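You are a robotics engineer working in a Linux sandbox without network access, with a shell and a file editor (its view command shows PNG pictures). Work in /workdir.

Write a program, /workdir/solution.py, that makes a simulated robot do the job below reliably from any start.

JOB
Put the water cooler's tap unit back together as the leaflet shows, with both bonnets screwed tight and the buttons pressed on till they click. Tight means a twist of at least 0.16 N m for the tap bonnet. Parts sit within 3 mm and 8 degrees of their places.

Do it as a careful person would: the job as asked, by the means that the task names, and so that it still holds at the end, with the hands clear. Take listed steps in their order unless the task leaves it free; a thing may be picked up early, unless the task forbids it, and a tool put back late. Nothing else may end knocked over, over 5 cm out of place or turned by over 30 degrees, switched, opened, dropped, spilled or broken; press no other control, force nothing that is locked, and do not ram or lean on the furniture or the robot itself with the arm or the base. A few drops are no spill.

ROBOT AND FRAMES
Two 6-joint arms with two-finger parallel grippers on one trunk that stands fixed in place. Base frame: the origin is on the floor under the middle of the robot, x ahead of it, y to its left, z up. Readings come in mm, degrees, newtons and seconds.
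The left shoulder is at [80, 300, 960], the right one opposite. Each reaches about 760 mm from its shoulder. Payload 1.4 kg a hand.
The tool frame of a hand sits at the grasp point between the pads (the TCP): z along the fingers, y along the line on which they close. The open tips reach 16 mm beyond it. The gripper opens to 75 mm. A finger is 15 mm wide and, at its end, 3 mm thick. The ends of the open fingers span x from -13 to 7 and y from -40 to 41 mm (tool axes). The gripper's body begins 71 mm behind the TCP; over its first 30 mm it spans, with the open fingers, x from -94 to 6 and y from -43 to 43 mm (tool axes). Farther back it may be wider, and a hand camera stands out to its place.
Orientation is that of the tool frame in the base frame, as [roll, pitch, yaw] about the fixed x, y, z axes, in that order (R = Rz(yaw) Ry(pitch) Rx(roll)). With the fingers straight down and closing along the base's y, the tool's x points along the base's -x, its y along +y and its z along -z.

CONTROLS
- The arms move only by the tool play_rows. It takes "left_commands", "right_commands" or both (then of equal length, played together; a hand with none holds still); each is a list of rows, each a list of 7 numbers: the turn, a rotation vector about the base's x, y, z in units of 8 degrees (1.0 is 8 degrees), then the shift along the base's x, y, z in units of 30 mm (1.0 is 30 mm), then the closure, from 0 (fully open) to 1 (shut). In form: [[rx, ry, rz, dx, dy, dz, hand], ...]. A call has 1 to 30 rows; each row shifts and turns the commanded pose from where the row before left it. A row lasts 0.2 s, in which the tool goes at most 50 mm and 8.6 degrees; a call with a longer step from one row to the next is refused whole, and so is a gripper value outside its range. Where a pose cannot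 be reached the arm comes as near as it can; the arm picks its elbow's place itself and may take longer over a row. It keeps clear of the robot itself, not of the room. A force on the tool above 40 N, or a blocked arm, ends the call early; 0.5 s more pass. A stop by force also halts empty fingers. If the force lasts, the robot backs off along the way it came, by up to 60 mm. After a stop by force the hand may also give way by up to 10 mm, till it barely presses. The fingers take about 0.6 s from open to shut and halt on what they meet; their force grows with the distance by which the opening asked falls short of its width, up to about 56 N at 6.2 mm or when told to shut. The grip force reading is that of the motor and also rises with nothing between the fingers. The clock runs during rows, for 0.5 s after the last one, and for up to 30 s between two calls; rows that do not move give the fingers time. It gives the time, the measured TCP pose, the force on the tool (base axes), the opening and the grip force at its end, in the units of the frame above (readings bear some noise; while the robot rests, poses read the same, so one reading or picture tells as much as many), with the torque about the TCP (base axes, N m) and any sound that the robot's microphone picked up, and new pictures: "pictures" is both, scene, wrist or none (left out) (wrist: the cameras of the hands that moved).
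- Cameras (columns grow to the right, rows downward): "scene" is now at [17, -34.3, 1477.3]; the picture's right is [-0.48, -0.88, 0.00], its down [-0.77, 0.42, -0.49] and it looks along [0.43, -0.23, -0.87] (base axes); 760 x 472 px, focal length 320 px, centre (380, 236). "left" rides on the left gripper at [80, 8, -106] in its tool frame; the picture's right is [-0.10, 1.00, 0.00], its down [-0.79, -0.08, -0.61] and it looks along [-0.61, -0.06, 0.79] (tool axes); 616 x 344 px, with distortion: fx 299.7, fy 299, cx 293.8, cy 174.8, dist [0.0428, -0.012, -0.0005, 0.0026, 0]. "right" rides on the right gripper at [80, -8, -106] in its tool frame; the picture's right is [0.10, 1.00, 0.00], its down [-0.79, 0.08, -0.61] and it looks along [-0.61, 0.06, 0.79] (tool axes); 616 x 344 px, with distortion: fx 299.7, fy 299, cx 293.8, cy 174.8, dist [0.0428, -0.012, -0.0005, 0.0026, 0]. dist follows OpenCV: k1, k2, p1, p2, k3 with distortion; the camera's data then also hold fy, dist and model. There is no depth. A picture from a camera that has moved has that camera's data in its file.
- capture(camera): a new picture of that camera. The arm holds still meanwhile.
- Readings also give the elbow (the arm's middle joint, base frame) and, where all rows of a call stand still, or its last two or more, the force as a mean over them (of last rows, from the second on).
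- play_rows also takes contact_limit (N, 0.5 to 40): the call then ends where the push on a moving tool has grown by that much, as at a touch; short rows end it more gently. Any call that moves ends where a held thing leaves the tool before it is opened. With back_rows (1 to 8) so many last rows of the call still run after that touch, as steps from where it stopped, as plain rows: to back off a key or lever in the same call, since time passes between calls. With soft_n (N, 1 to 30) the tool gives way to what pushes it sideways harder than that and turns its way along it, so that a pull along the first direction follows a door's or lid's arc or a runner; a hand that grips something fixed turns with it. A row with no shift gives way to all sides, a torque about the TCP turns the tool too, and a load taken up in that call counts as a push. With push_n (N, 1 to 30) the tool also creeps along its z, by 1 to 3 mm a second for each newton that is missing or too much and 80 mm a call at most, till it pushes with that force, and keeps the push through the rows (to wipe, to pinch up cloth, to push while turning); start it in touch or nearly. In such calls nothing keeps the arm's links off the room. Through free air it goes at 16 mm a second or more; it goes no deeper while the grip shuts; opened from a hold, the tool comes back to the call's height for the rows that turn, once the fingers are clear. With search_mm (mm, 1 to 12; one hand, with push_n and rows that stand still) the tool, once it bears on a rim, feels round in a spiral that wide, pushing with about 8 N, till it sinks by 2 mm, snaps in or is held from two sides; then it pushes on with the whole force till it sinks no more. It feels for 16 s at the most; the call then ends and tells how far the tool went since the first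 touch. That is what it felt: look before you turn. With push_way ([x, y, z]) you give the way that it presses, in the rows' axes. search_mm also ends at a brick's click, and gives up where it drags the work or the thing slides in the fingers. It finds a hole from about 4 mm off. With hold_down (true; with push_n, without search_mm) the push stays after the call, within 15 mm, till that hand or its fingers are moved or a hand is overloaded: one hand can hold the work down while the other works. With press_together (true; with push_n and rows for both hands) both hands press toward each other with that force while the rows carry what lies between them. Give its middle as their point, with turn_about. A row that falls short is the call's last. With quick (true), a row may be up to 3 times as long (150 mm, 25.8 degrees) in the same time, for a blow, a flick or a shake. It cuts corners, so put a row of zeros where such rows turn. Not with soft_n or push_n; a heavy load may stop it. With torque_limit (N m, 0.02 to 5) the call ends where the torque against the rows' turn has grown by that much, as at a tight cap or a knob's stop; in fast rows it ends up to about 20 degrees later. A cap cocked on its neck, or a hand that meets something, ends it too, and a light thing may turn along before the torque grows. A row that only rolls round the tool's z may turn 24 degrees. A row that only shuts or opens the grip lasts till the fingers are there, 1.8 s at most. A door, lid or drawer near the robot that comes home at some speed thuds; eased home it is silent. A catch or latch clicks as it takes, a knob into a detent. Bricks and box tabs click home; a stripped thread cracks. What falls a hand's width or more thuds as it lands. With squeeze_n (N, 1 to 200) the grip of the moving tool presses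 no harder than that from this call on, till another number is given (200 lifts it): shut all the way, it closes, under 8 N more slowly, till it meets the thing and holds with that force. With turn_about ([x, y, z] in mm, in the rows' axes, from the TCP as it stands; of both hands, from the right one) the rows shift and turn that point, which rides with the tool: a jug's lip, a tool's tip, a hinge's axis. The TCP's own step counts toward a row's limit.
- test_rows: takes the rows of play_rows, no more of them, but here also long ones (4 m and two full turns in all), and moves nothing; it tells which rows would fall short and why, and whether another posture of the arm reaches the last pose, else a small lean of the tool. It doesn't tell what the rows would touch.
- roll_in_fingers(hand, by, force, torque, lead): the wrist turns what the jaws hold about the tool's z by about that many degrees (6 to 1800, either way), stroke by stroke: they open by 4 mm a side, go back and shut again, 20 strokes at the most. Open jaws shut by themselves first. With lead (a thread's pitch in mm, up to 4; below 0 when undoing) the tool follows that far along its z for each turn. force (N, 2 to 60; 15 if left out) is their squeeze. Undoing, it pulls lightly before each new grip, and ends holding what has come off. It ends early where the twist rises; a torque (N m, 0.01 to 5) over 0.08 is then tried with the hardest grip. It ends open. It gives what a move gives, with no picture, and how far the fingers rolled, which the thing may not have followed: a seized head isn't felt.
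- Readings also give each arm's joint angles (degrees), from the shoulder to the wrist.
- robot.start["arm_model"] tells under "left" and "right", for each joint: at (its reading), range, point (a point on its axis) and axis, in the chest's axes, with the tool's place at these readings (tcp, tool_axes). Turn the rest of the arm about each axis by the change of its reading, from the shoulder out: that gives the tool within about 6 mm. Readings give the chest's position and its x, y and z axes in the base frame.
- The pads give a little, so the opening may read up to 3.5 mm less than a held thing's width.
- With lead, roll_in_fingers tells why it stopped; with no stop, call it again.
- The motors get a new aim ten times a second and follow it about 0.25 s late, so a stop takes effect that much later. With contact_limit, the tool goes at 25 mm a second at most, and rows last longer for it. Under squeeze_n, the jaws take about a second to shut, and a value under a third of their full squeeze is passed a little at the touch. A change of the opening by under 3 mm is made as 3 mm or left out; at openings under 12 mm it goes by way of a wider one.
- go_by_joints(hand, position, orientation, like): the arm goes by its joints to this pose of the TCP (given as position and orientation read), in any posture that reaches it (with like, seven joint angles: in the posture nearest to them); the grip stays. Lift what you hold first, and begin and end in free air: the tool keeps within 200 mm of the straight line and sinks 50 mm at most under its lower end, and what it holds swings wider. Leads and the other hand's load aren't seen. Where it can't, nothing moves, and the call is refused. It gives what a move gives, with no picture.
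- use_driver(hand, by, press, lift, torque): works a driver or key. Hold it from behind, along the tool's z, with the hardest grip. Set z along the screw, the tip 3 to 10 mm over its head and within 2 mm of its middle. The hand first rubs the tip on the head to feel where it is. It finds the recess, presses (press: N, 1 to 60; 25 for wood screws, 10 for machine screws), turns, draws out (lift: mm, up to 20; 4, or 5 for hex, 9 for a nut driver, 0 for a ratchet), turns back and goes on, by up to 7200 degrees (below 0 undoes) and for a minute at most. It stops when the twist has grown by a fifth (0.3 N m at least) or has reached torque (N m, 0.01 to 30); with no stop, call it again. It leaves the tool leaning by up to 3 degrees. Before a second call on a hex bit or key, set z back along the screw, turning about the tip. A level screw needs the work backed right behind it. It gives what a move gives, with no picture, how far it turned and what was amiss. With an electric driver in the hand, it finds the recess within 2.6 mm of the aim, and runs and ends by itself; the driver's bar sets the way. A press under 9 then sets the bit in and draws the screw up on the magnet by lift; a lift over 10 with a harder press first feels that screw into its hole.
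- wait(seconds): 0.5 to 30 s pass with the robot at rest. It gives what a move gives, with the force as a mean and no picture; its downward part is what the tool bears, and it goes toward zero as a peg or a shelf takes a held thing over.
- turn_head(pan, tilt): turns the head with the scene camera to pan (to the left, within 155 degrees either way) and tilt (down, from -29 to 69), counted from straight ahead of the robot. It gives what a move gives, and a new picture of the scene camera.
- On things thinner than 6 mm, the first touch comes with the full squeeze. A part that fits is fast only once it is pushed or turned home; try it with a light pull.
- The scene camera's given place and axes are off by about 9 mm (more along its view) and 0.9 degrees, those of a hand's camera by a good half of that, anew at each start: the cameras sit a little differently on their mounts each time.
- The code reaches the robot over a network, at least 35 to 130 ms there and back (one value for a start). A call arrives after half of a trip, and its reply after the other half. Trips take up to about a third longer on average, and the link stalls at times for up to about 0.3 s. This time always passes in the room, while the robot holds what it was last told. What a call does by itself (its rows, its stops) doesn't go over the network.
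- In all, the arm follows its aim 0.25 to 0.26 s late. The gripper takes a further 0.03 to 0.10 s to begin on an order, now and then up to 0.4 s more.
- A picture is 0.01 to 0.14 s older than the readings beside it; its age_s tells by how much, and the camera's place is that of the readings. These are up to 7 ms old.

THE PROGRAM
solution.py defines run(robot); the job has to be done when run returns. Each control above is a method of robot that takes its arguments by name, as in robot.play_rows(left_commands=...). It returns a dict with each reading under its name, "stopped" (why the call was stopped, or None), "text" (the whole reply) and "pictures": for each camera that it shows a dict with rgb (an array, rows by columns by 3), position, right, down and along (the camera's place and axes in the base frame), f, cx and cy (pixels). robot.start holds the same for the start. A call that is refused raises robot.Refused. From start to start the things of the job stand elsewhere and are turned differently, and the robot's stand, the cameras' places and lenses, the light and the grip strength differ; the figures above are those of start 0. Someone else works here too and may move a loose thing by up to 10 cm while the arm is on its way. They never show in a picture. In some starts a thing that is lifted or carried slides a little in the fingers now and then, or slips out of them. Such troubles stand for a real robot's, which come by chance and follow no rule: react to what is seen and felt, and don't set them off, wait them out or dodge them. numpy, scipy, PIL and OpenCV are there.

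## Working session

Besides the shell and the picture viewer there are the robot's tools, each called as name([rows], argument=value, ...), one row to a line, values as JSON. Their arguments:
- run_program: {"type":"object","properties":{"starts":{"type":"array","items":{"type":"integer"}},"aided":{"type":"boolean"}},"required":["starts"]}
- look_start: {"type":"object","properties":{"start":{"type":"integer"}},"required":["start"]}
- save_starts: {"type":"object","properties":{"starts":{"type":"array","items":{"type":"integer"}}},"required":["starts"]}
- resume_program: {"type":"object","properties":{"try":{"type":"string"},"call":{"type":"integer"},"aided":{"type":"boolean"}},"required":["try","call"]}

Start 0 reads:
time_s: 0.0
left_position: [306.1, 301.4, 1025.5]
left_orientation: [179.6, 0.1, 179.7]
left_force: [-0.5, 0.3, -0.5]
left_torque: [-0.01, -0.01, 0.0]
left_opening: 75.1
left_finger_force: 0.2
left_joint angles: [0.0, 4.6, 0.0, 89.5, 85.8, 90.4, -0.3]
left_elbow: [100.9, 299.8, 1223.0]
right_position: [220.5, -499.2, 1025.6]
right_orientation: [-179.2, 0.1, 179.7]
right_force: [-0.3, 0.0, 0.5]
right_torque: [0.0, -0.08, 0.0]
right_opening: 75.1
right_finger_force: 0.0
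right_joint angles: [-44.0, 3.0, 0.0, 91.1, 85.2, 90.5, -43.7]
right_elbow: [85.0, -324.2, 1223.9]
chest position: [-0.1, 0.1, 960.0]
chest axes: [[1.0, 0.0004, 0.0], [-0.0004, 1.0, 0.0], [0.0, 0.0, 1.0]]
head pan, tilt: [-28.6, 60.9]
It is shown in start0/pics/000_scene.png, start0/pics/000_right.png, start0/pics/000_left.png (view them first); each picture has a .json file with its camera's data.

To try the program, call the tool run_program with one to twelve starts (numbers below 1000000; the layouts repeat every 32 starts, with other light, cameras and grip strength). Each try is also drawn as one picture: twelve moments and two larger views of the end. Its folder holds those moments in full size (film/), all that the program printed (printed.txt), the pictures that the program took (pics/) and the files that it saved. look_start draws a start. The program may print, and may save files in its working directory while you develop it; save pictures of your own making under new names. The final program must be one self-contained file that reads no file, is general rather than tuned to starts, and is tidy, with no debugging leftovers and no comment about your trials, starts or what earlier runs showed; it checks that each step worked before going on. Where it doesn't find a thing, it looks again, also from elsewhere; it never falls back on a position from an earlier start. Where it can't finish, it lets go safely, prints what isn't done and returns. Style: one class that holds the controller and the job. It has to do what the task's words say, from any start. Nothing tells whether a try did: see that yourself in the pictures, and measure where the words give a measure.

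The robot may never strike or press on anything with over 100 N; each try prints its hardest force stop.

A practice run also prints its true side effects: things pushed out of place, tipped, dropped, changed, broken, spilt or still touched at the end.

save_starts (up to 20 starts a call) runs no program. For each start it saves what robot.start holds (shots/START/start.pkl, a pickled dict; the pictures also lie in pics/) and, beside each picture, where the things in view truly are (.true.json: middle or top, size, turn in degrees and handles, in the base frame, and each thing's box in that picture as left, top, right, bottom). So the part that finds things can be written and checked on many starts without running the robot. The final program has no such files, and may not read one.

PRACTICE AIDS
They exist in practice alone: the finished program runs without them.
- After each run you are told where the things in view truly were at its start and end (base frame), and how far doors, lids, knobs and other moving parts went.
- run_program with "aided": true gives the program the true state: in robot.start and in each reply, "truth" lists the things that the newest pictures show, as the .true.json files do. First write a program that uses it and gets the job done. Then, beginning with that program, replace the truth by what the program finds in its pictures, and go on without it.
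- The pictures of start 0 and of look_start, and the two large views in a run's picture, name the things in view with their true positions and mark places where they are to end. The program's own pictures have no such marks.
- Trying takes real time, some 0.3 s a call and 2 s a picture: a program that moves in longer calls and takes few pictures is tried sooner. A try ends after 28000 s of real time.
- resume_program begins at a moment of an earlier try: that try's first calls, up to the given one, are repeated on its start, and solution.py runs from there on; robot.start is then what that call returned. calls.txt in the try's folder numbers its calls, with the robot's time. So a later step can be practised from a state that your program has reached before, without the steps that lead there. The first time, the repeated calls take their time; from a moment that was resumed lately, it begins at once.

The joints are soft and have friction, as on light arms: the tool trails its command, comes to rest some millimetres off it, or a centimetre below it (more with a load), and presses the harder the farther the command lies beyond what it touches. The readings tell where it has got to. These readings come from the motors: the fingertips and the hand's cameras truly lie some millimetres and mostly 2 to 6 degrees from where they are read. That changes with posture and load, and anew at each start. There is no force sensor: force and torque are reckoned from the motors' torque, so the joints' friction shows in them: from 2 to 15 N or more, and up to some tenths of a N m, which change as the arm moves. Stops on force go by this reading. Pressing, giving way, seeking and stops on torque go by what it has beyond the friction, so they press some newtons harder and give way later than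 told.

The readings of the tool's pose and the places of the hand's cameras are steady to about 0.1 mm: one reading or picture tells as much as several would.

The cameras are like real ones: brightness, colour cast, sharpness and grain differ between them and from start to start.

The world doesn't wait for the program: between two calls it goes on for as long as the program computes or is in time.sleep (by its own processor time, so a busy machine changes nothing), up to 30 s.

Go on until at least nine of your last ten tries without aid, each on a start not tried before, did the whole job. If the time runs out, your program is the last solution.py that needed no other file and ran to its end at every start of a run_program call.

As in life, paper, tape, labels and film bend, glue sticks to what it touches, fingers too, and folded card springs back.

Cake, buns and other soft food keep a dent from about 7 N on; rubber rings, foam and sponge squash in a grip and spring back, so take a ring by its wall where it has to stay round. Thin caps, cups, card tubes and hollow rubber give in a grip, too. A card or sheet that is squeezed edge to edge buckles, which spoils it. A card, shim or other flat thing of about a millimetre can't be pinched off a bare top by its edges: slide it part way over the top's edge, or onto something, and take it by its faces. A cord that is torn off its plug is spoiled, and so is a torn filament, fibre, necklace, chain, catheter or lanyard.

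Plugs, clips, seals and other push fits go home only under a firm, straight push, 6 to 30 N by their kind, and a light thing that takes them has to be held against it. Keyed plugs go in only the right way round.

```bash
cd /workdir && ls -laR . | head -60 && cat start0/pics/*.json; nproc; free -g; python3 -c "import cv2, scipy, numpy; print(cv2.__version__, scipy.__version__, numpy.__version__)"
```

```text
.:
total 16
drwxr-xr-x  4 agent agent 4096 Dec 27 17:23 .
drwxr-xr-x 22 root  root  4096 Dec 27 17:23 ..
drwxr-xr-x  2 agent agent 4096 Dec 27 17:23 pics
drwxr-xr-x  3 agent agent 4096 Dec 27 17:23 start0

./pics:
total 8
drwxr-xr-x 2 agent agent 4096 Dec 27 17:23 .
drwxr-xr-x 4 agent agent 4096 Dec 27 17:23 ..

./start0:
total 12
drwxr-xr-x 3 agent agent 4096 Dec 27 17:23 .
drwxr-xr-x 4 agent agent 4096 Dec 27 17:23 ..
drwxr-xr-x 2 agent agent 4096 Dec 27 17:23 pics

./start0/pics:
total 1024
drwxr-xr-x 2 agent agent   4096 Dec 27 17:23 .
drwxr-xr-x 3 agent agent   4096 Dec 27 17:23 ..
-rw-r--r-- 1 agent agent    275 Jan  1  1970 000_left.json
-rw-r--r-- 1 agent agent 300672 Jan  1  1970 000_left.png
-rw-r--r-- 1 agent agent    276 Jan  1  1970 000_right.json
-rw-r--r-- 1 agent agent 244267 Jan  1  1970 000_right.png
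-rw-r--r-- 1 agent agent    196 Jan  1  1970 000_scene.json
-rw-r--r-- 1 agent agent 475263 Jan  1  1970 000_scene.png
{"position": [226.3, 308.0, 1132.7], "right": [0.1026, 0.9947, 0.0075], "down": [0.7849, -0.0855, 0.6137], "along": [0.6111, -0.0572, -0.7895], "f": 299.7, "cx": 293.8, "cy": 174.8, "fy": 299.0, "dist": [0.0428, -0.012, -0.0005, 0.0026, 0], "model": "radial", "age_s": 0.057}{"position": [139.6, -503.9, 1131.6], "right": [-0.0926, 0.9956, -0.0143], "down": [0.7855, 0.0819, 0.6134], "along": [0.6119, 0.0455, -0.7896], "f": 299.7, "cx": 293.8, "cy": 174.8, "fy": 299.0, "dist": [0.0428, -0.012, -0.0005, 0.0026, 0], "model": "radial", "age_s": 0.045}{"position": [17.0, -34.3, 1477.3], "right": [-0.4786, -0.8781, 0.0], "down": [-0.7675, 0.4183, -0.4858], "along": [0.4265, -0.2325, -0.8741], "f": 319.5, "cx": 380.0, "cy": 236.0, "age_s": 0.037}2
               total        used        free      shared  buff/cache   available
Mem:               3           0           3           0           0           3
Swap:              0           0           0
4.12.0 1.16.1 2.3.5
```

View /workdir/start0/pics/000_scene.png

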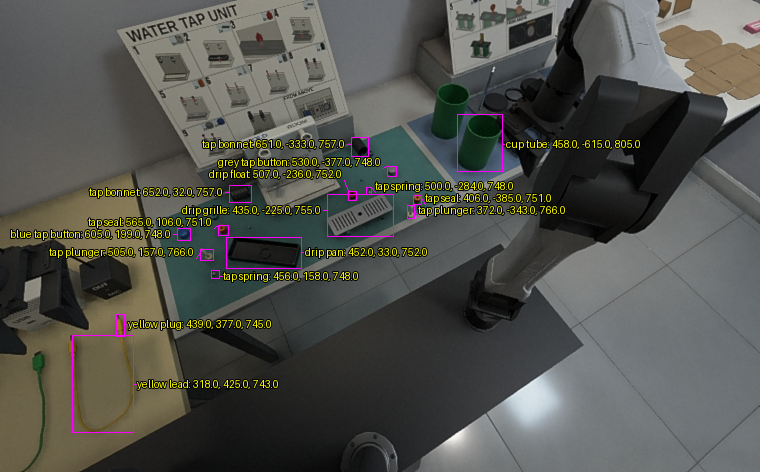

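View /workdir/start0/pics/000_right.png

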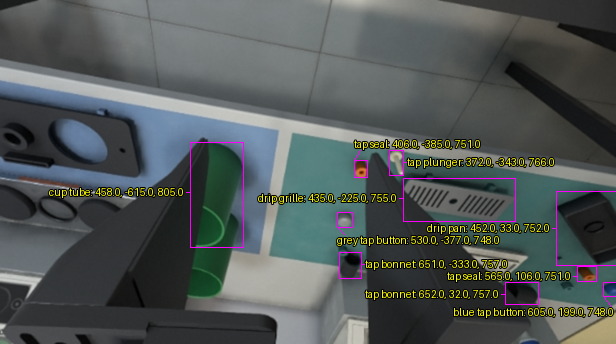

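View /workdir/start0/pics/000_left.png

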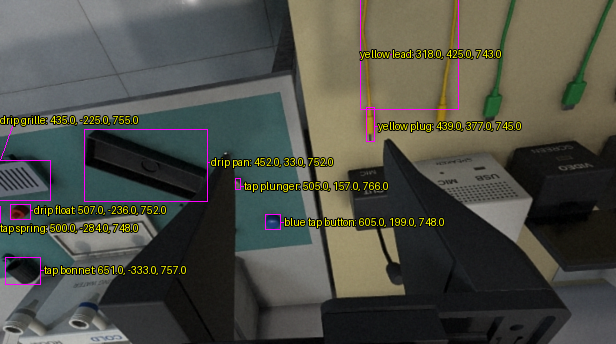

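save_starts(starts=[0,1,2,3,4,5,6,7,8,9,10,11,12,13,14,15])

```text
shots/0: start.pkl, pics/000_scene.true.json, pics/000_right.true.json, pics/000_left.true.json
shots/1: start.pkl, pics/000_scene.true.json, pics/000_right.true.json, pics/000_left.true.json
shots/2: start.pkl, pics/000_scene.true.json, pics/000_right.true.json, pics/000_left.true.json
shots/3: start.pkl, pics/000_scene.true.json, pics/000_right.true.json, pics/000_left.true.json
shots/4: start.pkl, pics/000_scene.true.json, pics/000_right.true.json, pics/000_left.true.json
shots/5: start.pkl, pics/000_scene.true.json, pics/000_right.true.json, pics/000_left.true.json
shots/6: start.pkl, pics/000_scene.true.json, pics/000_right.true.json, pics/000_left.true.json
shots/7: start.pkl, pics/000_scene.true.json, pics/000_right.true.json, pics/000_left.true.json
shots/8: start.pkl, pics/000_scene.true.json, pics/000_right.true.json, pics/000_left.true.json
shots/9: start.pkl, pics/000_scene.true.json, pics/000_right.true.json, pics/000_left.true.json
shots/10: start.pkl, pics/000_scene.true.json, pics/000_right.true.json, pics/000_left.true.json
shots/11: start.pkl, pics/000_scene.true.json, pics/000_right.true.json, pics/000_left.true.json
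shots/12: start.pkl, pics/000_scene.true.json, pics/000_right.true.json, pics/000_left.true.json
shots/13: start.pkl, pics/000_scene.true.json, pics/000_right.true.json, pics/000_left.true.json
shots/14: start.pkl, pics/000_scene.true.json, pics/000_right.true.json, pics/000_left.true.json
shots/15: start.pkl, pics/000_scene.true.json, pics/000_right.true.json, pics/000_left.true.json
```

look_start(start=1)

```text
time_s: 0.0
left_position: [306.9, 247.4, 1025.8]
left_orientation: [-179.6, 0.2, 179.9]
left_force: [0.4, -0.2, 0.4]
left_torque: [-0.02, 0.02, -0.01]
left_opening: 74.9
left_finger_force: 0.1
left_joint angles: [10.0, 5.7, 0.0, 88.1, 85.9, 89.6, 10.0]
left_elbow: [104.9, 292.0, 1222.9]
right_position: [265.0, -69.2, 1024.3]
right_orientation: [-179.8, 0.5, -179.8]
right_force: [0.5, 0.1, 0.0]
right_torque: [0.01, 0.02, -0.01]
right_opening: 74.9
right_finger_force: 0.0
right_joint angles: [43.1, 15.7, 0.0, 76.4, 87.6, 90.5, 42.9]
right_elbow: [127.1, -237.0, 1214.1]
chest position: [-0.0, -0.0, 960.1]
chest axes: [[1.0, 0.0, 0.0], [0.0, 1.0, 0.0], [0.0, 0.0, 1.0]]
head pan, tilt: [2.9, 58.0]
pictures: runs/002_start1/pics/000_scene.png, runs/002_start1/pics/000_right.png, runs/002_start1/pics/000_left.png
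```

```bash
cd /workdir && ls -R shots/0 runs; cat shots/0/pics/000_scene.true.json; echo; python3 -c "
import pickle
d=pickle.load(open('shots/0/start.pkl','rb'))
for k,v in d.items():
    if k=='pictures':
        for c,p in v.items(): print(c,{a:(b if a!='rgb' else b.shape) for a,b in p.items()})
    else: print(k,repr(v))
"
```

```text
runs:
002_start1

runs/002_start1:
pics

runs/002_start1/pics:
000_left.json
000_left.png
000_right.json
000_right.png
000_scene.json
000_scene.png

shots/0:
pics
start.pkl

shots/0/pics:
000_left.json
000_left.png
000_left.true.json
000_right.json
000_right.png
000_right.true.json
000_scene.json
000_scene.png
000_scene.true.json
{"time_s": 0.0, "things": [{"name": "tap seal", "centre": [565.0, 106.0, 751.0], "size": [18.0, 18.0, 22.0], "yaw": -132.0, "tilt": 0, "foot_top_z": [740.0, 762.0], "box": [218, 225, 228, 235]}, {"name": "tap plunger", "centre": [505.0, 157.0, 766.0], "size": [17.0, 17.0, 53.0], "yaw": -169.0, "tilt": 0, "foot_top_z": [740.0, 793.0], "box": [200, 249, 213, 260]}, {"name": "tap spring", "centre": [456.0, 158.0, 748.0], "size": [13.0, 13.0, 17.0], "yaw": -100.0, "tilt": 0, "foot_top_z": [740.0, 757.0], "box": [211, 270, 219, 278]}, {"name": "tap seal", "centre": [406.0, -385.0, 751.0], "size": [18.0, 18.0, 22.0], "yaw": 129.0, "tilt": 0, "foot_top_z": [740.0, 762.0], "box": [413, 195, 421, 204]}, {"name": "tap plunger", "centre": [372.0, -343.0, 766.0], "size": [17.0, 17.0, 53.0], "yaw": 73.0, "tilt": 0, "foot_top_z": [740.0, 793.0], "box": [407, 205, 414, 218]}, {"name": "tap spring", "centre": [500.0, -284.0, 748.0], "size": [13.0, 13.0, 17.0], "yaw": -3.0, "tilt": 0, "foot_top_z": [740.0, 757.0], "box": [366, 187, 371, 194]}, {"name": "drip pan", "centre": [452.0, 33.0, 752.0], "size": [170.0, 58.0, 24.0],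 "yaw": 54.0, "tilt": 0, "foot_top_z": [740.0, 764.0], "box": [226, 237, 301, 268]}, {"name": "drip float", "centre": [507.0, -236.0, 752.0], "size": [22.0, 22.0, 24.0], "yaw": 45.0, "tilt": 0, "foot_top_z": [740.0, 764.0], "box": [348, 191, 356, 200]}, {"name": "drip grille", "centre": [435.0, -225.0, 755.0], "size": [170.0, 58.0, 9.0], "yaw": -90.0, "tilt": 0, "foot_top_z": [750.0, 759.0], "box": [327, 194, 393, 236]}, {"name": "tap bonnet", "centre": [652.0, 32.0, 757.0], "size": [35.0, 35.0, 46.0], "yaw": -96.0, "tilt": 90, "foot_top_z": [740.0, 775.0], "box": [229, 185, 251, 202]}, {"name": "blue tap button", "centre": [605.0, 199.0, 748.0], "size": [26.0, 26.0, 17.0], "yaw": -157.0, "tilt": 0, "foot_top_z": [740.0, 757.0], "box": [177, 228, 190, 240]}, {"name": "tap bonnet", "centre": [651.0, -333.0, 757.0], "size": [35.0, 35.0, 46.0], "yaw": -178.0, "tilt": 90, "foot_top_z": [740.0, 775.0], "box": [351, 137, 368, 156]}, {"name": "grey tap button", "centre": [530.0, -377.0, 748.0], "size": [26.0, 26.0, 17.0], "yaw": 10.0, "tilt": 0, "foot_top_z": [740.0, 757.0], "box": [387, 166, 396, 176]}, {"name": "yellow lead", "centre": [318.0, 425.0, 743.0], "corners": [[253.0, 459.0, 742.0], [258.0, 388.0, 742.0], [414.0, 377.0, 745.0], [414.0, 473.0, 745.0]], "top_z": 745.0, "box": [72, 335, 133, 432]}, {"name": "yellow plug", "centre": [439.0, 377.0, 745.0], "size": [11.0, 11.0, 54.0], "yaw": -90.0, "tilt": 90, "foot_top_z": [740.0, 751.0], "box": [116, 314, 124, 336]}, {"name": "cup tube", "centre": [458.0, -615.0, 805.0], "size": [92.0, 92.0, 130.0], "yaw": -90.0, "tilt": 0, "foot_top_z": [740.0, 870.0], "box": [457, 114, 502, 171]}]}
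stopped None
text 'time_s: 0.0\nleft_position: [306.1, 301.4, 1025.5]\nleft_orientation: [179.6, 0.1, 179.7]\nleft_force: [-0.5, 0.3, -0.5]\nleft_torque: [-0.01, -0.01, 0.0]\nleft_opening: 75.1\nleft_finger_force: 0.2\nleft_joint angles: [0.0, 4.6, 0.0, 89.5, 85.8, 90.4, -0.3]\nleft_elbow: [100.9, 299.8, 1223.0]\nright_position: [220.5, -499.2, 1025.6]\nright_orientation: [-179.2, 0.1, 179.7]\nright_force: [-0.3, 0.0, 0.5]\nright_torque: [0.0, -0.08, 0.0]\nright_opening: 75.1\nright_finger_force: 0.0\nright_joint angles: [-44.0, 3.0, 0.0, 91.1, 85.2, 90.5, -43.7]\nright_elbow: [85.0, -324.2, 1223.9]\nchest position: [-0.1, 0.1, 960.0]\nchest axes: [[1.0, 0.0004, 0.0], [-0.0004, 1.0, 0.0], [0.0, 0.0, 1.0]]\nhead pan, tilt: [-28.6, 60.9]'
time_s 0.0
left_position [306.1, 301.4, 1025.5]
left_orientation [179.6, 0.1, 179.7]
left_force [-0.5, 0.3, -0.5]
left_torque [-0.01, -0.01, 0.0]
left_opening 75.1
left_finger_force 0.2
left_joint angles [0.0, 4.6, 0.0, 89.5, 85.8, 90.4, -0.3]
left_elbow [100.9, 299.8, 1223.0]
right_position [220.5, -499.2, 1025.6]
right_orientation [-179.2, 0.1, 179.7]
right_force [-0.3, 0.0, 0.5]
right_torque [0.0, -0.08, 0.0]
right_opening 75.1
right_finger_force 0.0
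right_joint angles [-44.0, 3.0, 0.0, 91.1, 85.2, 90.5, -43.7]
right_elbow [85.0, -324.2, 1223.9]
chest position [-0.1, 0.1, 960.0]
chest axes [[1.0, 0.0004, 0.0], [-0.0004, 1.0, 0.0], [0.0, 0.0, 1.0]]
head pan, tilt [-28.6, 60.9]
scene {'position': array([  17. ,  -34.3, 1477.3]), 'right': array([-0.4786, -0.8781,  0.    ]), 'down': array([-0.7675,  0.4183, -0.4858]), 'along': array([ 0.4265, -0.2325, -0.8741]), 'f': 319.5, 'cx': 380.0, 'cy': 236.0, 'age_s': 0.037, 'rgb': (472, 760, 3)}
right {'position': array([ 139.6, -503.9, 1131.6]), 'right': array([-0.0926,  0.9956, -0.0143]), 'down': array([0.7855, 0.0819, 0.6134]), 'along': array([ 0.6119,  0.0455, -0.7896]), 'f': 299.7, 'cx': 293.8, 'cy': 174.8, 'fy': 299.0, 'dist': array([ 0.0428, -0.012 , -0.0005,  0.0026,  0.    ]), 'model': 'radial', 'age_s': 0.045, 'rgb': (344, 616, 3)}
left {'position': array([ 226.3,  308. , 1132.7]), 'right': array([0.1026, 0.9947, 0.0075]), 'down': array([ 0.7849, -0.0855,  0.6137]), 'along': array([ 0.6111, -0.0572, -0.7895]), 'f': 299.7, 'cx': 293.8, 'cy': 174.8, 'fy': 299.0, 'dist': array([ 0.0428, -0.012 , -0.0005,  0.0026,  0.    ]), 'model': 'radial', 'age_s': 0.057, 'rgb': (344, 616, 3)}
arm_model {'left': {'at': [0.04, 4.59, 0.0, 89.45, 85.84, 90.39, -0.26], 'range': [[-148.0, 173.0], [-88.0, 118.0], [0.0, 0.0], [2.0, 175.0], [-88.0, 88.0], [2.0, 178.0], [-118.0, 118.0]], 'point': [[60.0, 300.0, -40.9], [80.0, 300.0, 0.0], [80.0, 300.0, 0.0], [101.1, 299.9, 263.2], [349.7, 299.8, 305.7], [389.4, 299.8, 231.8], [350.0, 300.0, 196.4]], 'axis': [[0.0, 0.0, -1.0], [0.0007, 1.0, 0.0], [0.0, 0.0, 0.0], [0.0007, 1.0, 0.0], [0.0007, 1.0, 0.0], [1.0, -0.0007, 0.0021], [-0.0021, -0.0068, 1.0]], 'slides': [False, False, False, False, False, False, False], 'tcp': [306.3, 301.1, 65.3], 'tool_axes':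 [[-1.0, 0.0052, -0.0021], [0.0052, 1.0, 0.0068], [0.0021, 0.0068, -1.0]]}, 'right': {'at': [-44.0, 3.04, 0.0, 91.06, 85.22, 90.52, -43.7], 'range': [[-148.0, 173.0], [-88.0, 118.0], [0.0, 0.0], [2.0, 175.0], [-88.0, 88.0], [2.0, 178.0], [-118.0, 118.0]], 'point': [[60.0, -300.0, -40.9], [74.4, -313.9, 0.0], [74.4, -313.9, 0.0], [84.5, -323.6, 263.6], [263.3, -496.3, 305.9], [292.4, -524.4, 232.4], [264.0, -497.5, 196.7]], 'axis': [[0.0, 0.0, 1.0], [0.6946, 0.7194, 0.0], [0.0, 0.0, 0.0], [0.6946, 0.7194, 0.0], [0.6946, 0.7194, 0.0], [-0.7193, 0.6946, -0.0119], [0.0022, -0.0148, -0.9999]], 'slides': [False, False, False, False, False, False, False], 'tcp': [220.3, -499.2, 65.6], 'tool_axes': [[-1.0, 0.0053, -0.0023], [0.0053, 0.9999, -0.0148], [0.0022, -0.0148, -0.9999]]}}
```

View /workdir/runs/002_start1/pics/000_scene.png

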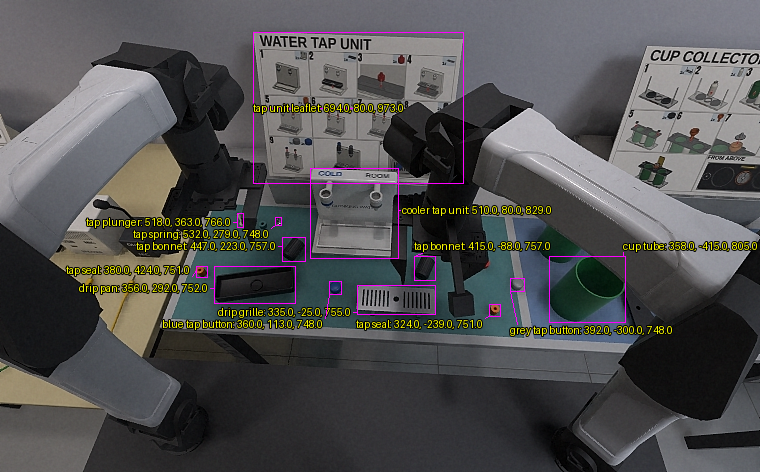

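save_starts(starts=[16,17,18,19,20,21,22,23,24,25,26,27,28,29,30,31])

```text
shots/16: start.pkl, pics/000_scene.true.json, pics/000_right.true.json, pics/000_left.true.json
shots/17: start.pkl, pics/000_scene.true.json, pics/000_right.true.json, pics/000_left.true.json
shots/18: start.pkl, pics/000_scene.true.json, pics/000_right.true.json, pics/000_left.true.json
shots/19: start.pkl, pics/000_scene.true.json, pics/000_right.true.json, pics/000_left.true.json
shots/20: start.pkl, pics/000_scene.true.json, pics/000_right.true.json, pics/000_left.true.json
shots/21: start.pkl, pics/000_scene.true.json, pics/000_right.true.json, pics/000_left.true.json
shots/22: start.pkl, pics/000_scene.true.json, pics/000_right.true.json, pics/000_left.true.json
shots/23: start.pkl, pics/000_scene.true.json, pics/000_right.true.json, pics/000_left.true.json
shots/24: start.pkl, pics/000_scene.true.json, pics/000_right.true.json, pics/000_left.true.json
shots/25: start.pkl, pics/000_scene.true.json, pics/000_right.true.json, pics/000_left.true.json
shots/26: start.pkl, pics/000_scene.true.json, pics/000_right.true.json, pics/000_left.true.json
shots/27: start.pkl, pics/000_scene.true.json, pics/000_right.true.json, pics/000_left.true.json
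shots/28: start.pkl, pics/000_scene.true.json, pics/000_right.true.json, pics/000_left.true.json
shots/29: start.pkl, pics/000_scene.true.json, pics/000_right.true.json, pics/000_left.true.json
shots/30: start.pkl, pics/000_scene.true.json, pics/000_right.true.json, pics/000_left.true.json
shots/31: start.pkl, pics/000_scene.true.json, pics/000_right.true.json, pics/000_left.true.json
```

```bash
cd /workdir && cat > tools_list.py <<'E'
import json,glob,pickle
for s in range(32):
    things={}
    for c in ['scene','left','right']:
        try: t=json.load(open(f'shots/{s}/pics/000_{c}.true.json'))
        except Exception as e: continue
        for th in t['things']:
            things[(th['name'],tuple(th['centre']))]=th
    try: d=pickle.load(open(f'shots/{s}/start.pkl','rb'))
    except: continue
    print('==',s,d['left_position'],d['right_position'],d['head pan, tilt'])
    for k,th in sorted(things.items()):
        if any(w in k[0] for w in ['tap','drip']):
            print('  ',k[0],th['centre'],th.get('size'),th.get('yaw'),th.get('tilt'),th.get('foot_top_z'),{a:b for a,b in th.items() if a not in('name','centre','size','yaw','tilt','foot_top_z','box')})
E
python3 tools_list.py | head -150
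```

```text
== 0 [306.1, 301.4, 1025.5] [220.5, -499.2, 1025.6] [-28.6, 60.9]
   blue tap button [605.0, 199.0, 748.0] [26.0, 26.0, 17.0] -157.0 0 [740.0, 757.0] {}
   drip float [507.0, -236.0, 752.0] [22.0, 22.0, 24.0] 45.0 0 [740.0, 764.0] {}
   drip grille [435.0, -225.0, 755.0] [170.0, 58.0, 9.0] -90.0 0 [750.0, 759.0] {}
   drip pan [452.0, 33.0, 752.0] [170.0, 58.0, 24.0] 54.0 0 [740.0, 764.0] {}
   grey tap button [530.0, -377.0, 748.0] [26.0, 26.0, 17.0] 10.0 0 [740.0, 757.0] {}
   tap bonnet [651.0, -333.0, 757.0] [35.0, 35.0, 46.0] -178.0 90 [740.0, 775.0] {}
   tap bonnet [652.0, 32.0, 757.0] [35.0, 35.0, 46.0] -96.0 90 [740.0, 775.0] {}
   tap plunger [372.0, -343.0, 766.0] [17.0, 17.0, 53.0] 73.0 0 [740.0, 793.0] {}
   tap plunger [505.0, 157.0, 766.0] [17.0, 17.0, 53.0] -169.0 0 [740.0, 793.0] {}
   tap seal [406.0, -385.0, 751.0] [18.0, 18.0, 22.0] 129.0 0 [740.0, 762.0] {}
   tap seal [565.0, 106.0, 751.0] [18.0, 18.0, 22.0] -132.0 0 [740.0, 762.0] {}
   tap spring [456.0, 158.0, 748.0] [13.0, 13.0, 17.0] -100.0 0 [740.0, 757.0] {}
   tap spring [500.0, -284.0, 748.0] [13.0, 13.0, 17.0] -3.0 0 [740.0, 757.0] {}
== 1 [306.9, 247.4, 1025.8] [265.0, -69.2, 1024.3] [2.9, 58.0]
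   blue tap button [360.0, 113.0, 748.0] [26.0, 26.0, 17.0] 7.0 0 [740.0, 757.0] {}
   cooler tap unit [510.0, 80.0, 829.0] [200.0, 130.0, 178.0] -90.0 0 [740.0, 918.0] {}
   drip float [441.0, -231.0, 752.0] [22.0, 22.0, 24.0] 90.0 0 [740.0, 764.0] {}
   drip grille [335.0, -25.0, 755.0] [170.0, 58.0, 9.0] -90.0 0 [750.0, 759.0] {}
   drip pan [356.0, 292.0, 752.0] [170.0, 58.0, 24.0] -78.0 0 [740.0, 764.0] {}
   grey tap button [392.0, -300.0, 748.0] [26.0, 26.0, 17.0] -173.0 0 [740.0, 757.0] {}
   tap bonnet [415.0, -88.0, 757.0] [35.0, 35.0, 46.0] -22.0 90 [740.0, 775.0] {}
   tap bonnet [447.0, 223.0, 757.0] [35.0, 35.0, 46.0] -24.0 90 [740.0, 775.0] {}
   tap plunger [518.0, 363.0, 766.0] [17.0, 17.0, 53.0] 170.0 0 [740.0, 793.0] {}
   tap plunger [671.0, -160.0, 766.0] [17.0, 17.0, 53.0] 167.0 0 [740.0, 793.0] {}
   tap seal [324.0, -239.0, 751.0] [18.0, 18.0, 22.0] -135.0 0 [740.0, 762.0] {}
   tap seal [380.0, 424.0, 751.0] [18.0, 18.0, 22.0] 175.0 0 [740.0, 762.0] {}
   tap spring [532.0, 279.0, 748.0] [13.0, 13.0, 17.0] 2.0 0 [740.0, 757.0] {}
   tap spring [535.0, -182.0, 748.0] [13.0, 13.0, 17.0] -5.0 0 [740.0, 757.0] {}
   tap unit leaflet [694.0, 80.0, 973.0] [420.0, 193.0, 265.0] -90.0 0 [840.0, 1105.0] {}
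== 2 [270.6, 450.4, 1023.6] [254.5, -474.1, 1024.7] [-13.9, 51.5]
   blue tap button [629.0, 303.0, 748.0] [26.0, 26.0, 17.0] -158.0 0 [740.0, 757.0] {}
   drip float [555.0, -214.0, 752.0] [22.0, 22.0, 24.0] -118.0 0 [740.0, 764.0] {}
   drip grille [434.0, -125.0, 755.0] [170.0, 58.0, 9.0] -86.0 0 [750.0, 759.0] {}
   drip pan [467.0, 82.0, 752.0] [170.0, 58.0, 24.0] -92.0 0 [740.0, 764.0] {}
   grey tap button [472.0, -294.0, 748.0] [26.0, 26.0, 17.0] 118.0 0 [740.0, 757.0] {}
   tap bonnet [607.0, -285.0, 757.0] [35.0, 35.0, 46.0] -44.0 90 [740.0, 775.0] {}
   tap bonnet [667.0, 125.0, 757.0] [35.0, 35.0, 46.0] 71.0 90 [740.0, 775.0] {}
   tap plunger [455.0, 214.0, 766.0] [17.0, 17.0, 53.0] 39.0 0 [740.0, 793.0] {}
   tap plunger [611.0, -180.0, 766.0] [17.0, 17.0, 53.0] 13.0 0 [740.0, 793.0] {}
   tap seal [529.0, -298.0, 751.0] [18.0, 18.0, 22.0] -132.0 0 [740.0, 762.0] {}
   tap seal [563.0, 225.0, 751.0] [18.0, 18.0, 22.0] -115.0 0 [740.0, 762.0] {}
   tap spring [548.0, 261.0, 748.0] [13.0, 13.0, 17.0] -129.0 0 [740.0, 757.0] {}
   tap spring [671.0, -195.0, 748.0] [13.0, 13.0, 17.0] -25.0 0 [740.0, 757.0] {}
== 3 [251.3, 472.0, 1022.1] [271.7, -450.5, 1023.3] [1.1, 55.7]
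   blue tap button [646.0, 144.0, 748.0] [26.0, 26.0, 17.0] 122.0 0 [740.0, 757.0] {}
   drip float [691.0, -294.0, 752.0] [22.0, 22.0, 24.0] -91.0 0 [740.0, 764.0] {}
   drip grille [435.0, -125.0, 755.0] [170.0, 58.0, 9.0] -90.0 0 [750.0, 759.0] {}
   drip pan [436.0, 57.0, 752.0] [170.0, 58.0, 24.0] 44.0 0 [740.0, 764.0] {}
   grey tap button [524.0, -151.0, 748.0] [26.0, 26.0, 17.0] -98.0 0 [740.0, 757.0] {}
   tap bonnet [368.0, -287.0, 757.0] [35.0, 35.0, 46.0] 39.0 90 [740.0, 775.0] {}
   tap bonnet [607.0, 260.0, 757.0] [35.0, 35.0, 46.0] -90.0 90 [740.0, 775.0] {}
   tap plunger [447.0, 260.0, 766.0] [17.0, 17.0, 53.0] -39.0 0 [740.0, 793.0] {}
   tap plunger [633.0, -215.0, 766.0] [17.0, 17.0, 53.0] 75.0 0 [740.0, 793.0] {}
   tap seal [427.0, -245.0, 751.0] [18.0, 18.0, 22.0] 59.0 0 [740.0, 762.0] {}
   tap seal [509.0, 278.0, 751.0] [18.0, 18.0, 22.0] 88.0 0 [740.0, 762.0] {}
   tap spring [539.0, 167.0, 748.0] [13.0, 13.0, 17.0] 172.0 0 [740.0, 757.0] {}
   tap spring [675.0, -185.0, 748.0] [13.0, 13.0, 17.0] 22.0 0 [740.0, 757.0] {}
== 4 [258.5, 464.3, 1023.5] [265.1, -458.3, 1024.4] [-16.6, 59.0]
   blue tap button [752.0, 217.0, 748.0] [26.0, 26.0, 17.0] 32.0 0 [740.0, 757.0] {}
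   drip float [508.0, -362.0, 752.0] [22.0, 22.0, 24.0] -90.0 0 [740.0, 764.0] {}
   drip grille [435.0, -125.0, 755.0] [170.0, 58.0, 9.0] -90.0 0 [750.0, 759.0] {}
   drip pan [428.0, 107.0, 752.0] [170.0, 58.0, 24.0] 63.0 0 [740.0, 764.0] {}
   grey tap button [700.0, -254.0, 748.0] [26.0, 26.0, 17.0] -9.0 0 [740.0, 757.0] {}
   tap bonnet [561.0, 210.0, 757.0] [35.0, 35.0, 46.0] 167.0 90 [740.0, 775.0] {}
   tap bonnet [604.0, -180.0, 757.0] [35.0, 35.0, 46.0] -79.0 90 [740.0, 775.0] {}
   tap plunger [372.0, -50.0, 766.0] [17.0, 17.0, 53.0] -142.0 0 [740.0, 793.0] {}
   tap plunger [594.0, 126.0, 766.0] [17.0, 17.0, 53.0] -175.0 0 [740.0, 793.0] {}
   tap seal [477.0, -241.0, 751.0] [18.0, 18.0, 22.0] -98.0 0 [740.0, 762.0] {}
   tap seal [478.0, 256.0, 751.0] [18.0, 18.0, 22.0] -165.0 0 [740.0, 762.0] {}
   tap spring [558.0, -337.0, 748.0] [13.0, 13.0, 17.0] 134.0 0 [740.0, 757.0] {}
   tap spring [687.0, 296.0, 748.0] [13.0, 13.0, 17.0] -109.0 0 [740.0, 757.0] {}
== 5 [302.2, 145.1, 1026.4] [257.8, -464.6, 1022.7] [-3.2, 63.8]
   blue tap button [415.0, 326.0, 748.0] [26.0, 26.0, 17.0] -79.0 0 [740.0, 757.0] {}
   cooler tap unit [410.0, -20.0, 829.0] [200.0, 130.0, 178.0] -90.0 0 [740.0, 918.0] {}
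   drip float [414.0, -174.0, 752.0] [22.0, 22.0, 24.0] -179.0 0 [740.0, 764.0] {}
   drip grille [235.0, -125.0, 755.0] [170.0, 58.0, 9.0] -90.0 0 [750.0, 759.0] {}
   drip pan [238.0, 104.0, 752.0] [170.0, 58.0, 24.0] 105.0 0 [740.0, 764.0] {}
   grey tap button [404.0, -411.0, 748.0] [26.0, 26.0, 17.0] 37.0 0 [740.0, 757.0] {}
   tap bonnet [455.0, 235.0, 757.0] [35.0, 35.0, 46.0] 86.0 90 [740.0, 775.0] {}
   tap bonnet [517.0, -286.0, 757.0] [35.0, 35.0, 46.0] 70.0 90 [740.0, 775.0] {}
   tap plunger [367.0, 177.0, 766.0] [17.0, 17.0, 53.0] -30.0 0 [740.0, 793.0] {}
   tap plunger [463.0, -163.0, 766.0] [17.0, 17.0, 53.0] 124.0 0 [740.0, 793.0] {}
   tap seal [418.0, -218.0, 751.0] [18.0, 18.0, 22.0] 115.0 0 [740.0, 762.0] {}
   tap seal [589.0, 265.0, 751.0] [18.0, 18.0, 22.0] 25.0 0 [740.0, 762.0] {}
   tap spring [371.0, 278.0, 748.0] [13.0, 13.0, 17.0] 115.0 0 [740.0, 757.0] {}
   tap spring [575.0, -334.0, 748.0] [13.0, 13.0, 17.0] -3.0 0 [740.0, 757.0] {}
== 6 [274.5, 282.0, 1024.5] [397.2, -298.8, 884.6] [10.3, 58.9]
   blue tap button [464.0, 369.0, 748.0] [26.0, 26.0, 17.0] -101.0 0 [740.0, 757.0] {}
   cooler tap unit [510.0, 80.0, 829.0] [200.0, 130.0, 178.0] -90.0 0 [740.0, 918.0] {}
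   drip float [487.0, -82.0, 752.0] [22.0, 22.0, 24.0] -180.0 0 [740.0, 764.0] {}
   drip grille [335.0, -25.0, 755.0] [170.0, 58.0, 9.0] -90.0 0 [750.0, 759.0] {}
   drip pan [326.0, 262.0, 752.0] [170.0, 58.0, 24.0] -84.0 0 [740.0, 764.0] {}
   grey tap button [439.0, -143.0, 748.0] [26.0, 26.0, 17.0] 79.0 0 [740.0, 757.0] {}
   tap bonnet [552.0, 392.0, 757.0] [35.0, 35.0, 46.0] 17.0 90 [740.0, 775.0] {}
   tap bonnet [567.0, -251.0, 757.0] [35.0, 35.0, 46.0] -171.0 90 [740.0, 775.0] {}
   tap plunger [346.0, 97.0, 766.0] [17.0, 17.0, 53.0] -3.0 0 [740.0, 793.0] {}
   tap plunger [396.0, -31.0, 766.0] [17.0, 17.0, 53.0] 8.0 0 [740.0, 793.0] {}
   tap seal [419.0, 449.0, 751.0] [18.0, 18.0, 22.0] 126.0 0 [740.0, 762.0] {}
   tap seal [433.0, -202.0, 751.0] [18.0, 18.0, 22.0] 85.0 0 [740.0, 762.0] {}
   tap spring [394.0, 126.0, 748.0] [13.0, 13.0, 17.0] 162.0 0 [740.0, 757.0] {}
   tap spring [508.0, 282.0, 748.0] [13.0, 13.0, 17.0] 95.0 0 [740.0, 757.0] {}
== 7 [260.8, 77.0, 1026.4] [299.3, -155.2, 1028.7] [-9.1, 65.3]
   blue tap button [314.0, 239.0, 748.0] [26.0, 26.0, 17.0] -27.0 0 [740.0, 757.0] {}
   cooler tap unit [410.0, -20.0, 829.0] [200.0, 130.0, 178.0] -90.0 0 [740.0, 918.0] {}
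   drip float [306.0, -385.0, 752.0] [22.0, 22.0, 24.0] 165.0 0 [740.0, 764.0] {}
   drip grille [236.0, -125.0, 755.0] [170.0, 58.0, 9.0] -87.0 0 [750.0, 759.0] {}
   drip pan [208.0, 64.0, 752.0] [170.0, 58.0, 24.0] -85.0 0 [740.0, 764.0] {}
   grey tap button [424.0, -277.0, 748.0] [26.0, 26.0, 17.0] 78.0 0 [740.0, 757.0] {}
   tap bonnet [390.0, 302.0, 757.0] [35.0, 35.0, 46.0] -164.0 90 [740.0, 775.0] {}
   tap bonnet [526.0, -268.0, 757.0] [35.0, 35.0, 46.0] -66.0 90 [740.0, 775.0] {}
   tap plunger [284.0, 66.0, 766.0] [17.0, 17.0, 53.0] -11.0 0 [740.0, 793.0] {}
   tap plunger [472.0, -152.0, 766.0] [17.0, 17.0, 53.0] 60.0 0 [740.0, 793.0] {}
   tap seal [258.0, -328.0, 751.0] [18.0, 18.0, 22.0] 96.0 0 [740.0, 762.0] {}
   tap seal [282.0, 137.0, 751.0] [18.0, 18.0, 22.0] -93.0 0 [740.0, 762.0] {}
   tap spring [308.0, 2.0, 748.0] [13.0, 13.0, 17.0] 158.0 0 [740.0, 757.0] {}
   tap spring [380.0, -349.0, 748.0] [13.0, 13.0, 17.0] 129.0 0 [740.0, 757.0] {}
   tap unit leaflet [594.0, -20.0, 973.0] [420.0, 193.0, 265.0] -90.0 0 [840.0, 1105.0] {}
== 8 [283.5, 174.2, 1025.9] [259.1, -87.4, 1025.8] [4.4, 60.1]
   blue tap button [501.0, 251.0, 748.0] [26.0, 26.0, 17.0] 72.0 0 [740.0, 757.0] {}
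   cooler tap unit [510.0, -20.0, 829.0] [200.0, 130.0, 178.0] -90.0 0 [740.0, 918.0] {}
   drip float [402.0, -333.0, 752.0] [22.0, 22.0, 24.0] 91.0 0 [740.0, 764.0] {}
   drip grille [335.0, -125.0, 755.0] [170.0, 58.0, 9.0] -90.0 0 [750.0, 759.0] {}
   drip pan [301.0, 89.0, 752.0] [170.0, 58.0, 24.0] -91.0 0 [740.0, 764.0] {}
   grey tap button [408.0, -121.0, 748.0] [26.0, 26.0, 17.0] 159.0 0 [740.0, 757.0] {}
   tap bonnet [348.0, 306.0, 757.0] [35.0, 35.0, 46.0] -101.0 90 [740.0, 775.0] {}
   tap bonnet [480.0, -240.0, 757.0] [35.0, 35.0, 46.0] -137.0 90 [740.0, 775.0] {}
   tap plunger [389.0, 208.0, 766.0] [17.0, 17.0, 53.0] -66.0 0 [740.0, 793.0] {}
   tap plunger [397.0, -194.0, 766.0] [17.0, 17.0, 53.0] -122.0 0 [740.0, 793.0] {}
   tap seal [337.0, -266.0, 751.0] [18.0, 18.0, 22.0] -172.0 0 [740.0, 762.0] {}
   tap seal [574.0, 257.0, 751.0] [18.0, 18.0, 22.0] -32.0 0 [740.0, 762.0] {}
   tap spring [399.0, 27.0, 748.0] [13.0, 13.0, 17.0] 65.0 0 [740.0, 757.0] {}
   tap spring [435.0, 110.0, 748.0] [13.0, 13.0, 17.0] 180.0 0 [740.0, 757.0] {}
   tap unit leaflet [690.0, -16.0, 973.0] [420.0, 193.0, 265.0] -90.0 0 [840.0, 1105.0] {}
== 9 [306.6, 298.5, 1024.9] [277.1, -183.6, 1025.1] [-12.0, 60.1]
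   blue tap button [413.0, 126.0, 748.0] [26.0, 26.0, 17.0] 166.0 0 [740.0, 757.0] {}
   cooler tap unit [510.0, -70.0, 829.0] [200.0, 130.0, 178.0] -90.0 0 [740.0, 918.0] {}
   drip float [293.0, -325.0, 752.0] [22.0, 22.0, 24.0] 18.0 0 [740.0, 764.0] {}
   drip grille [335.0, -174.0, 755.0] [170.0, 58.0, 9.0] -90.0 0 [750.0, 759.0] {}
   drip pan [324.0, 103.0, 752.0] [170.0, 58.0, 24.0] -89.0 0 [740.0, 764.0] {}
   grey tap button [402.0, -282.0, 748.0] [26.0, 26.0, 17.0] -82.0 0 [740.0, 757.0] {}
   tap bonnet [523.0, -463.0, 757.0] [35.0, 35.0, 46.0] -101.0 90 [740.0, 775.0] {}
   tap bonnet [544.0, 89.0, 757.0] [35.0, 35.0, 46.0] -120.0 90 [740.0, 775.0] {}
   tap plunger [420.0, 182.0, 766.0] [17.0, 17.0, 53.0] 74.0 0 [740.0, 793.0] {}
   tap plunger [489.0, -212.0, 766.0] [17.0, 17.0, 53.0] 90.0 0 [740.0, 793.0] {}
   tap seal [392.0, -22.0, 751.0] [18.0, 18.0, 22.0] 1.0 0 [740.0, 762.0] {}
   tap seal [550.0, -277.0, 751.0] [18.0, 18.0, 22.0] 92.0 0 [740.0, 762.0] {}
   tap spring [402.0, -132.0, 748.0] [13.0, 13.0, 17.0] -6.0 0 [740.0, 757.0] {}
   tap spring [438.0, -210.0, 748.0] [13.0, 13.0, 17.0] 172.0 0 [740.0, 757.0] {}
== 10 [299.4, 151.2, 1025.8] [262.1, -77.4, 1025.7] [-15.5, 67.6]Traceback (most recent call last):
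  File "/workdir/tools_list.py", line 14, in <module>
    print('  ',k[0],th['centre'],th.get('size'),th.get('yaw'),th.get('tilt'),th.get('foot_top_z'),{a:b for a,b in th.items() if a not in('name','centre','size','yaw','tilt','foot_top_z','box')})
    ~~~~~^^^^^^^^^^^^^^^^^^^^^^^^^^^^^^^^^^^^^^^^^^^^^^^^^^^^^^^^^^^^^^^^^^^^^^^^^^^^^^^^^^^^^^^^^^^^^^^^^^^^^^^^^^^^^^^^^^^^^^^^^^^^^^^^^^^^^^^^^^^^^^^^^^^^^^^^^^^^^^^^^^^^^^^^^^^^^^^^^^^^^^^^^
BrokenPipeError: [Errno 32] Broken pipe
```

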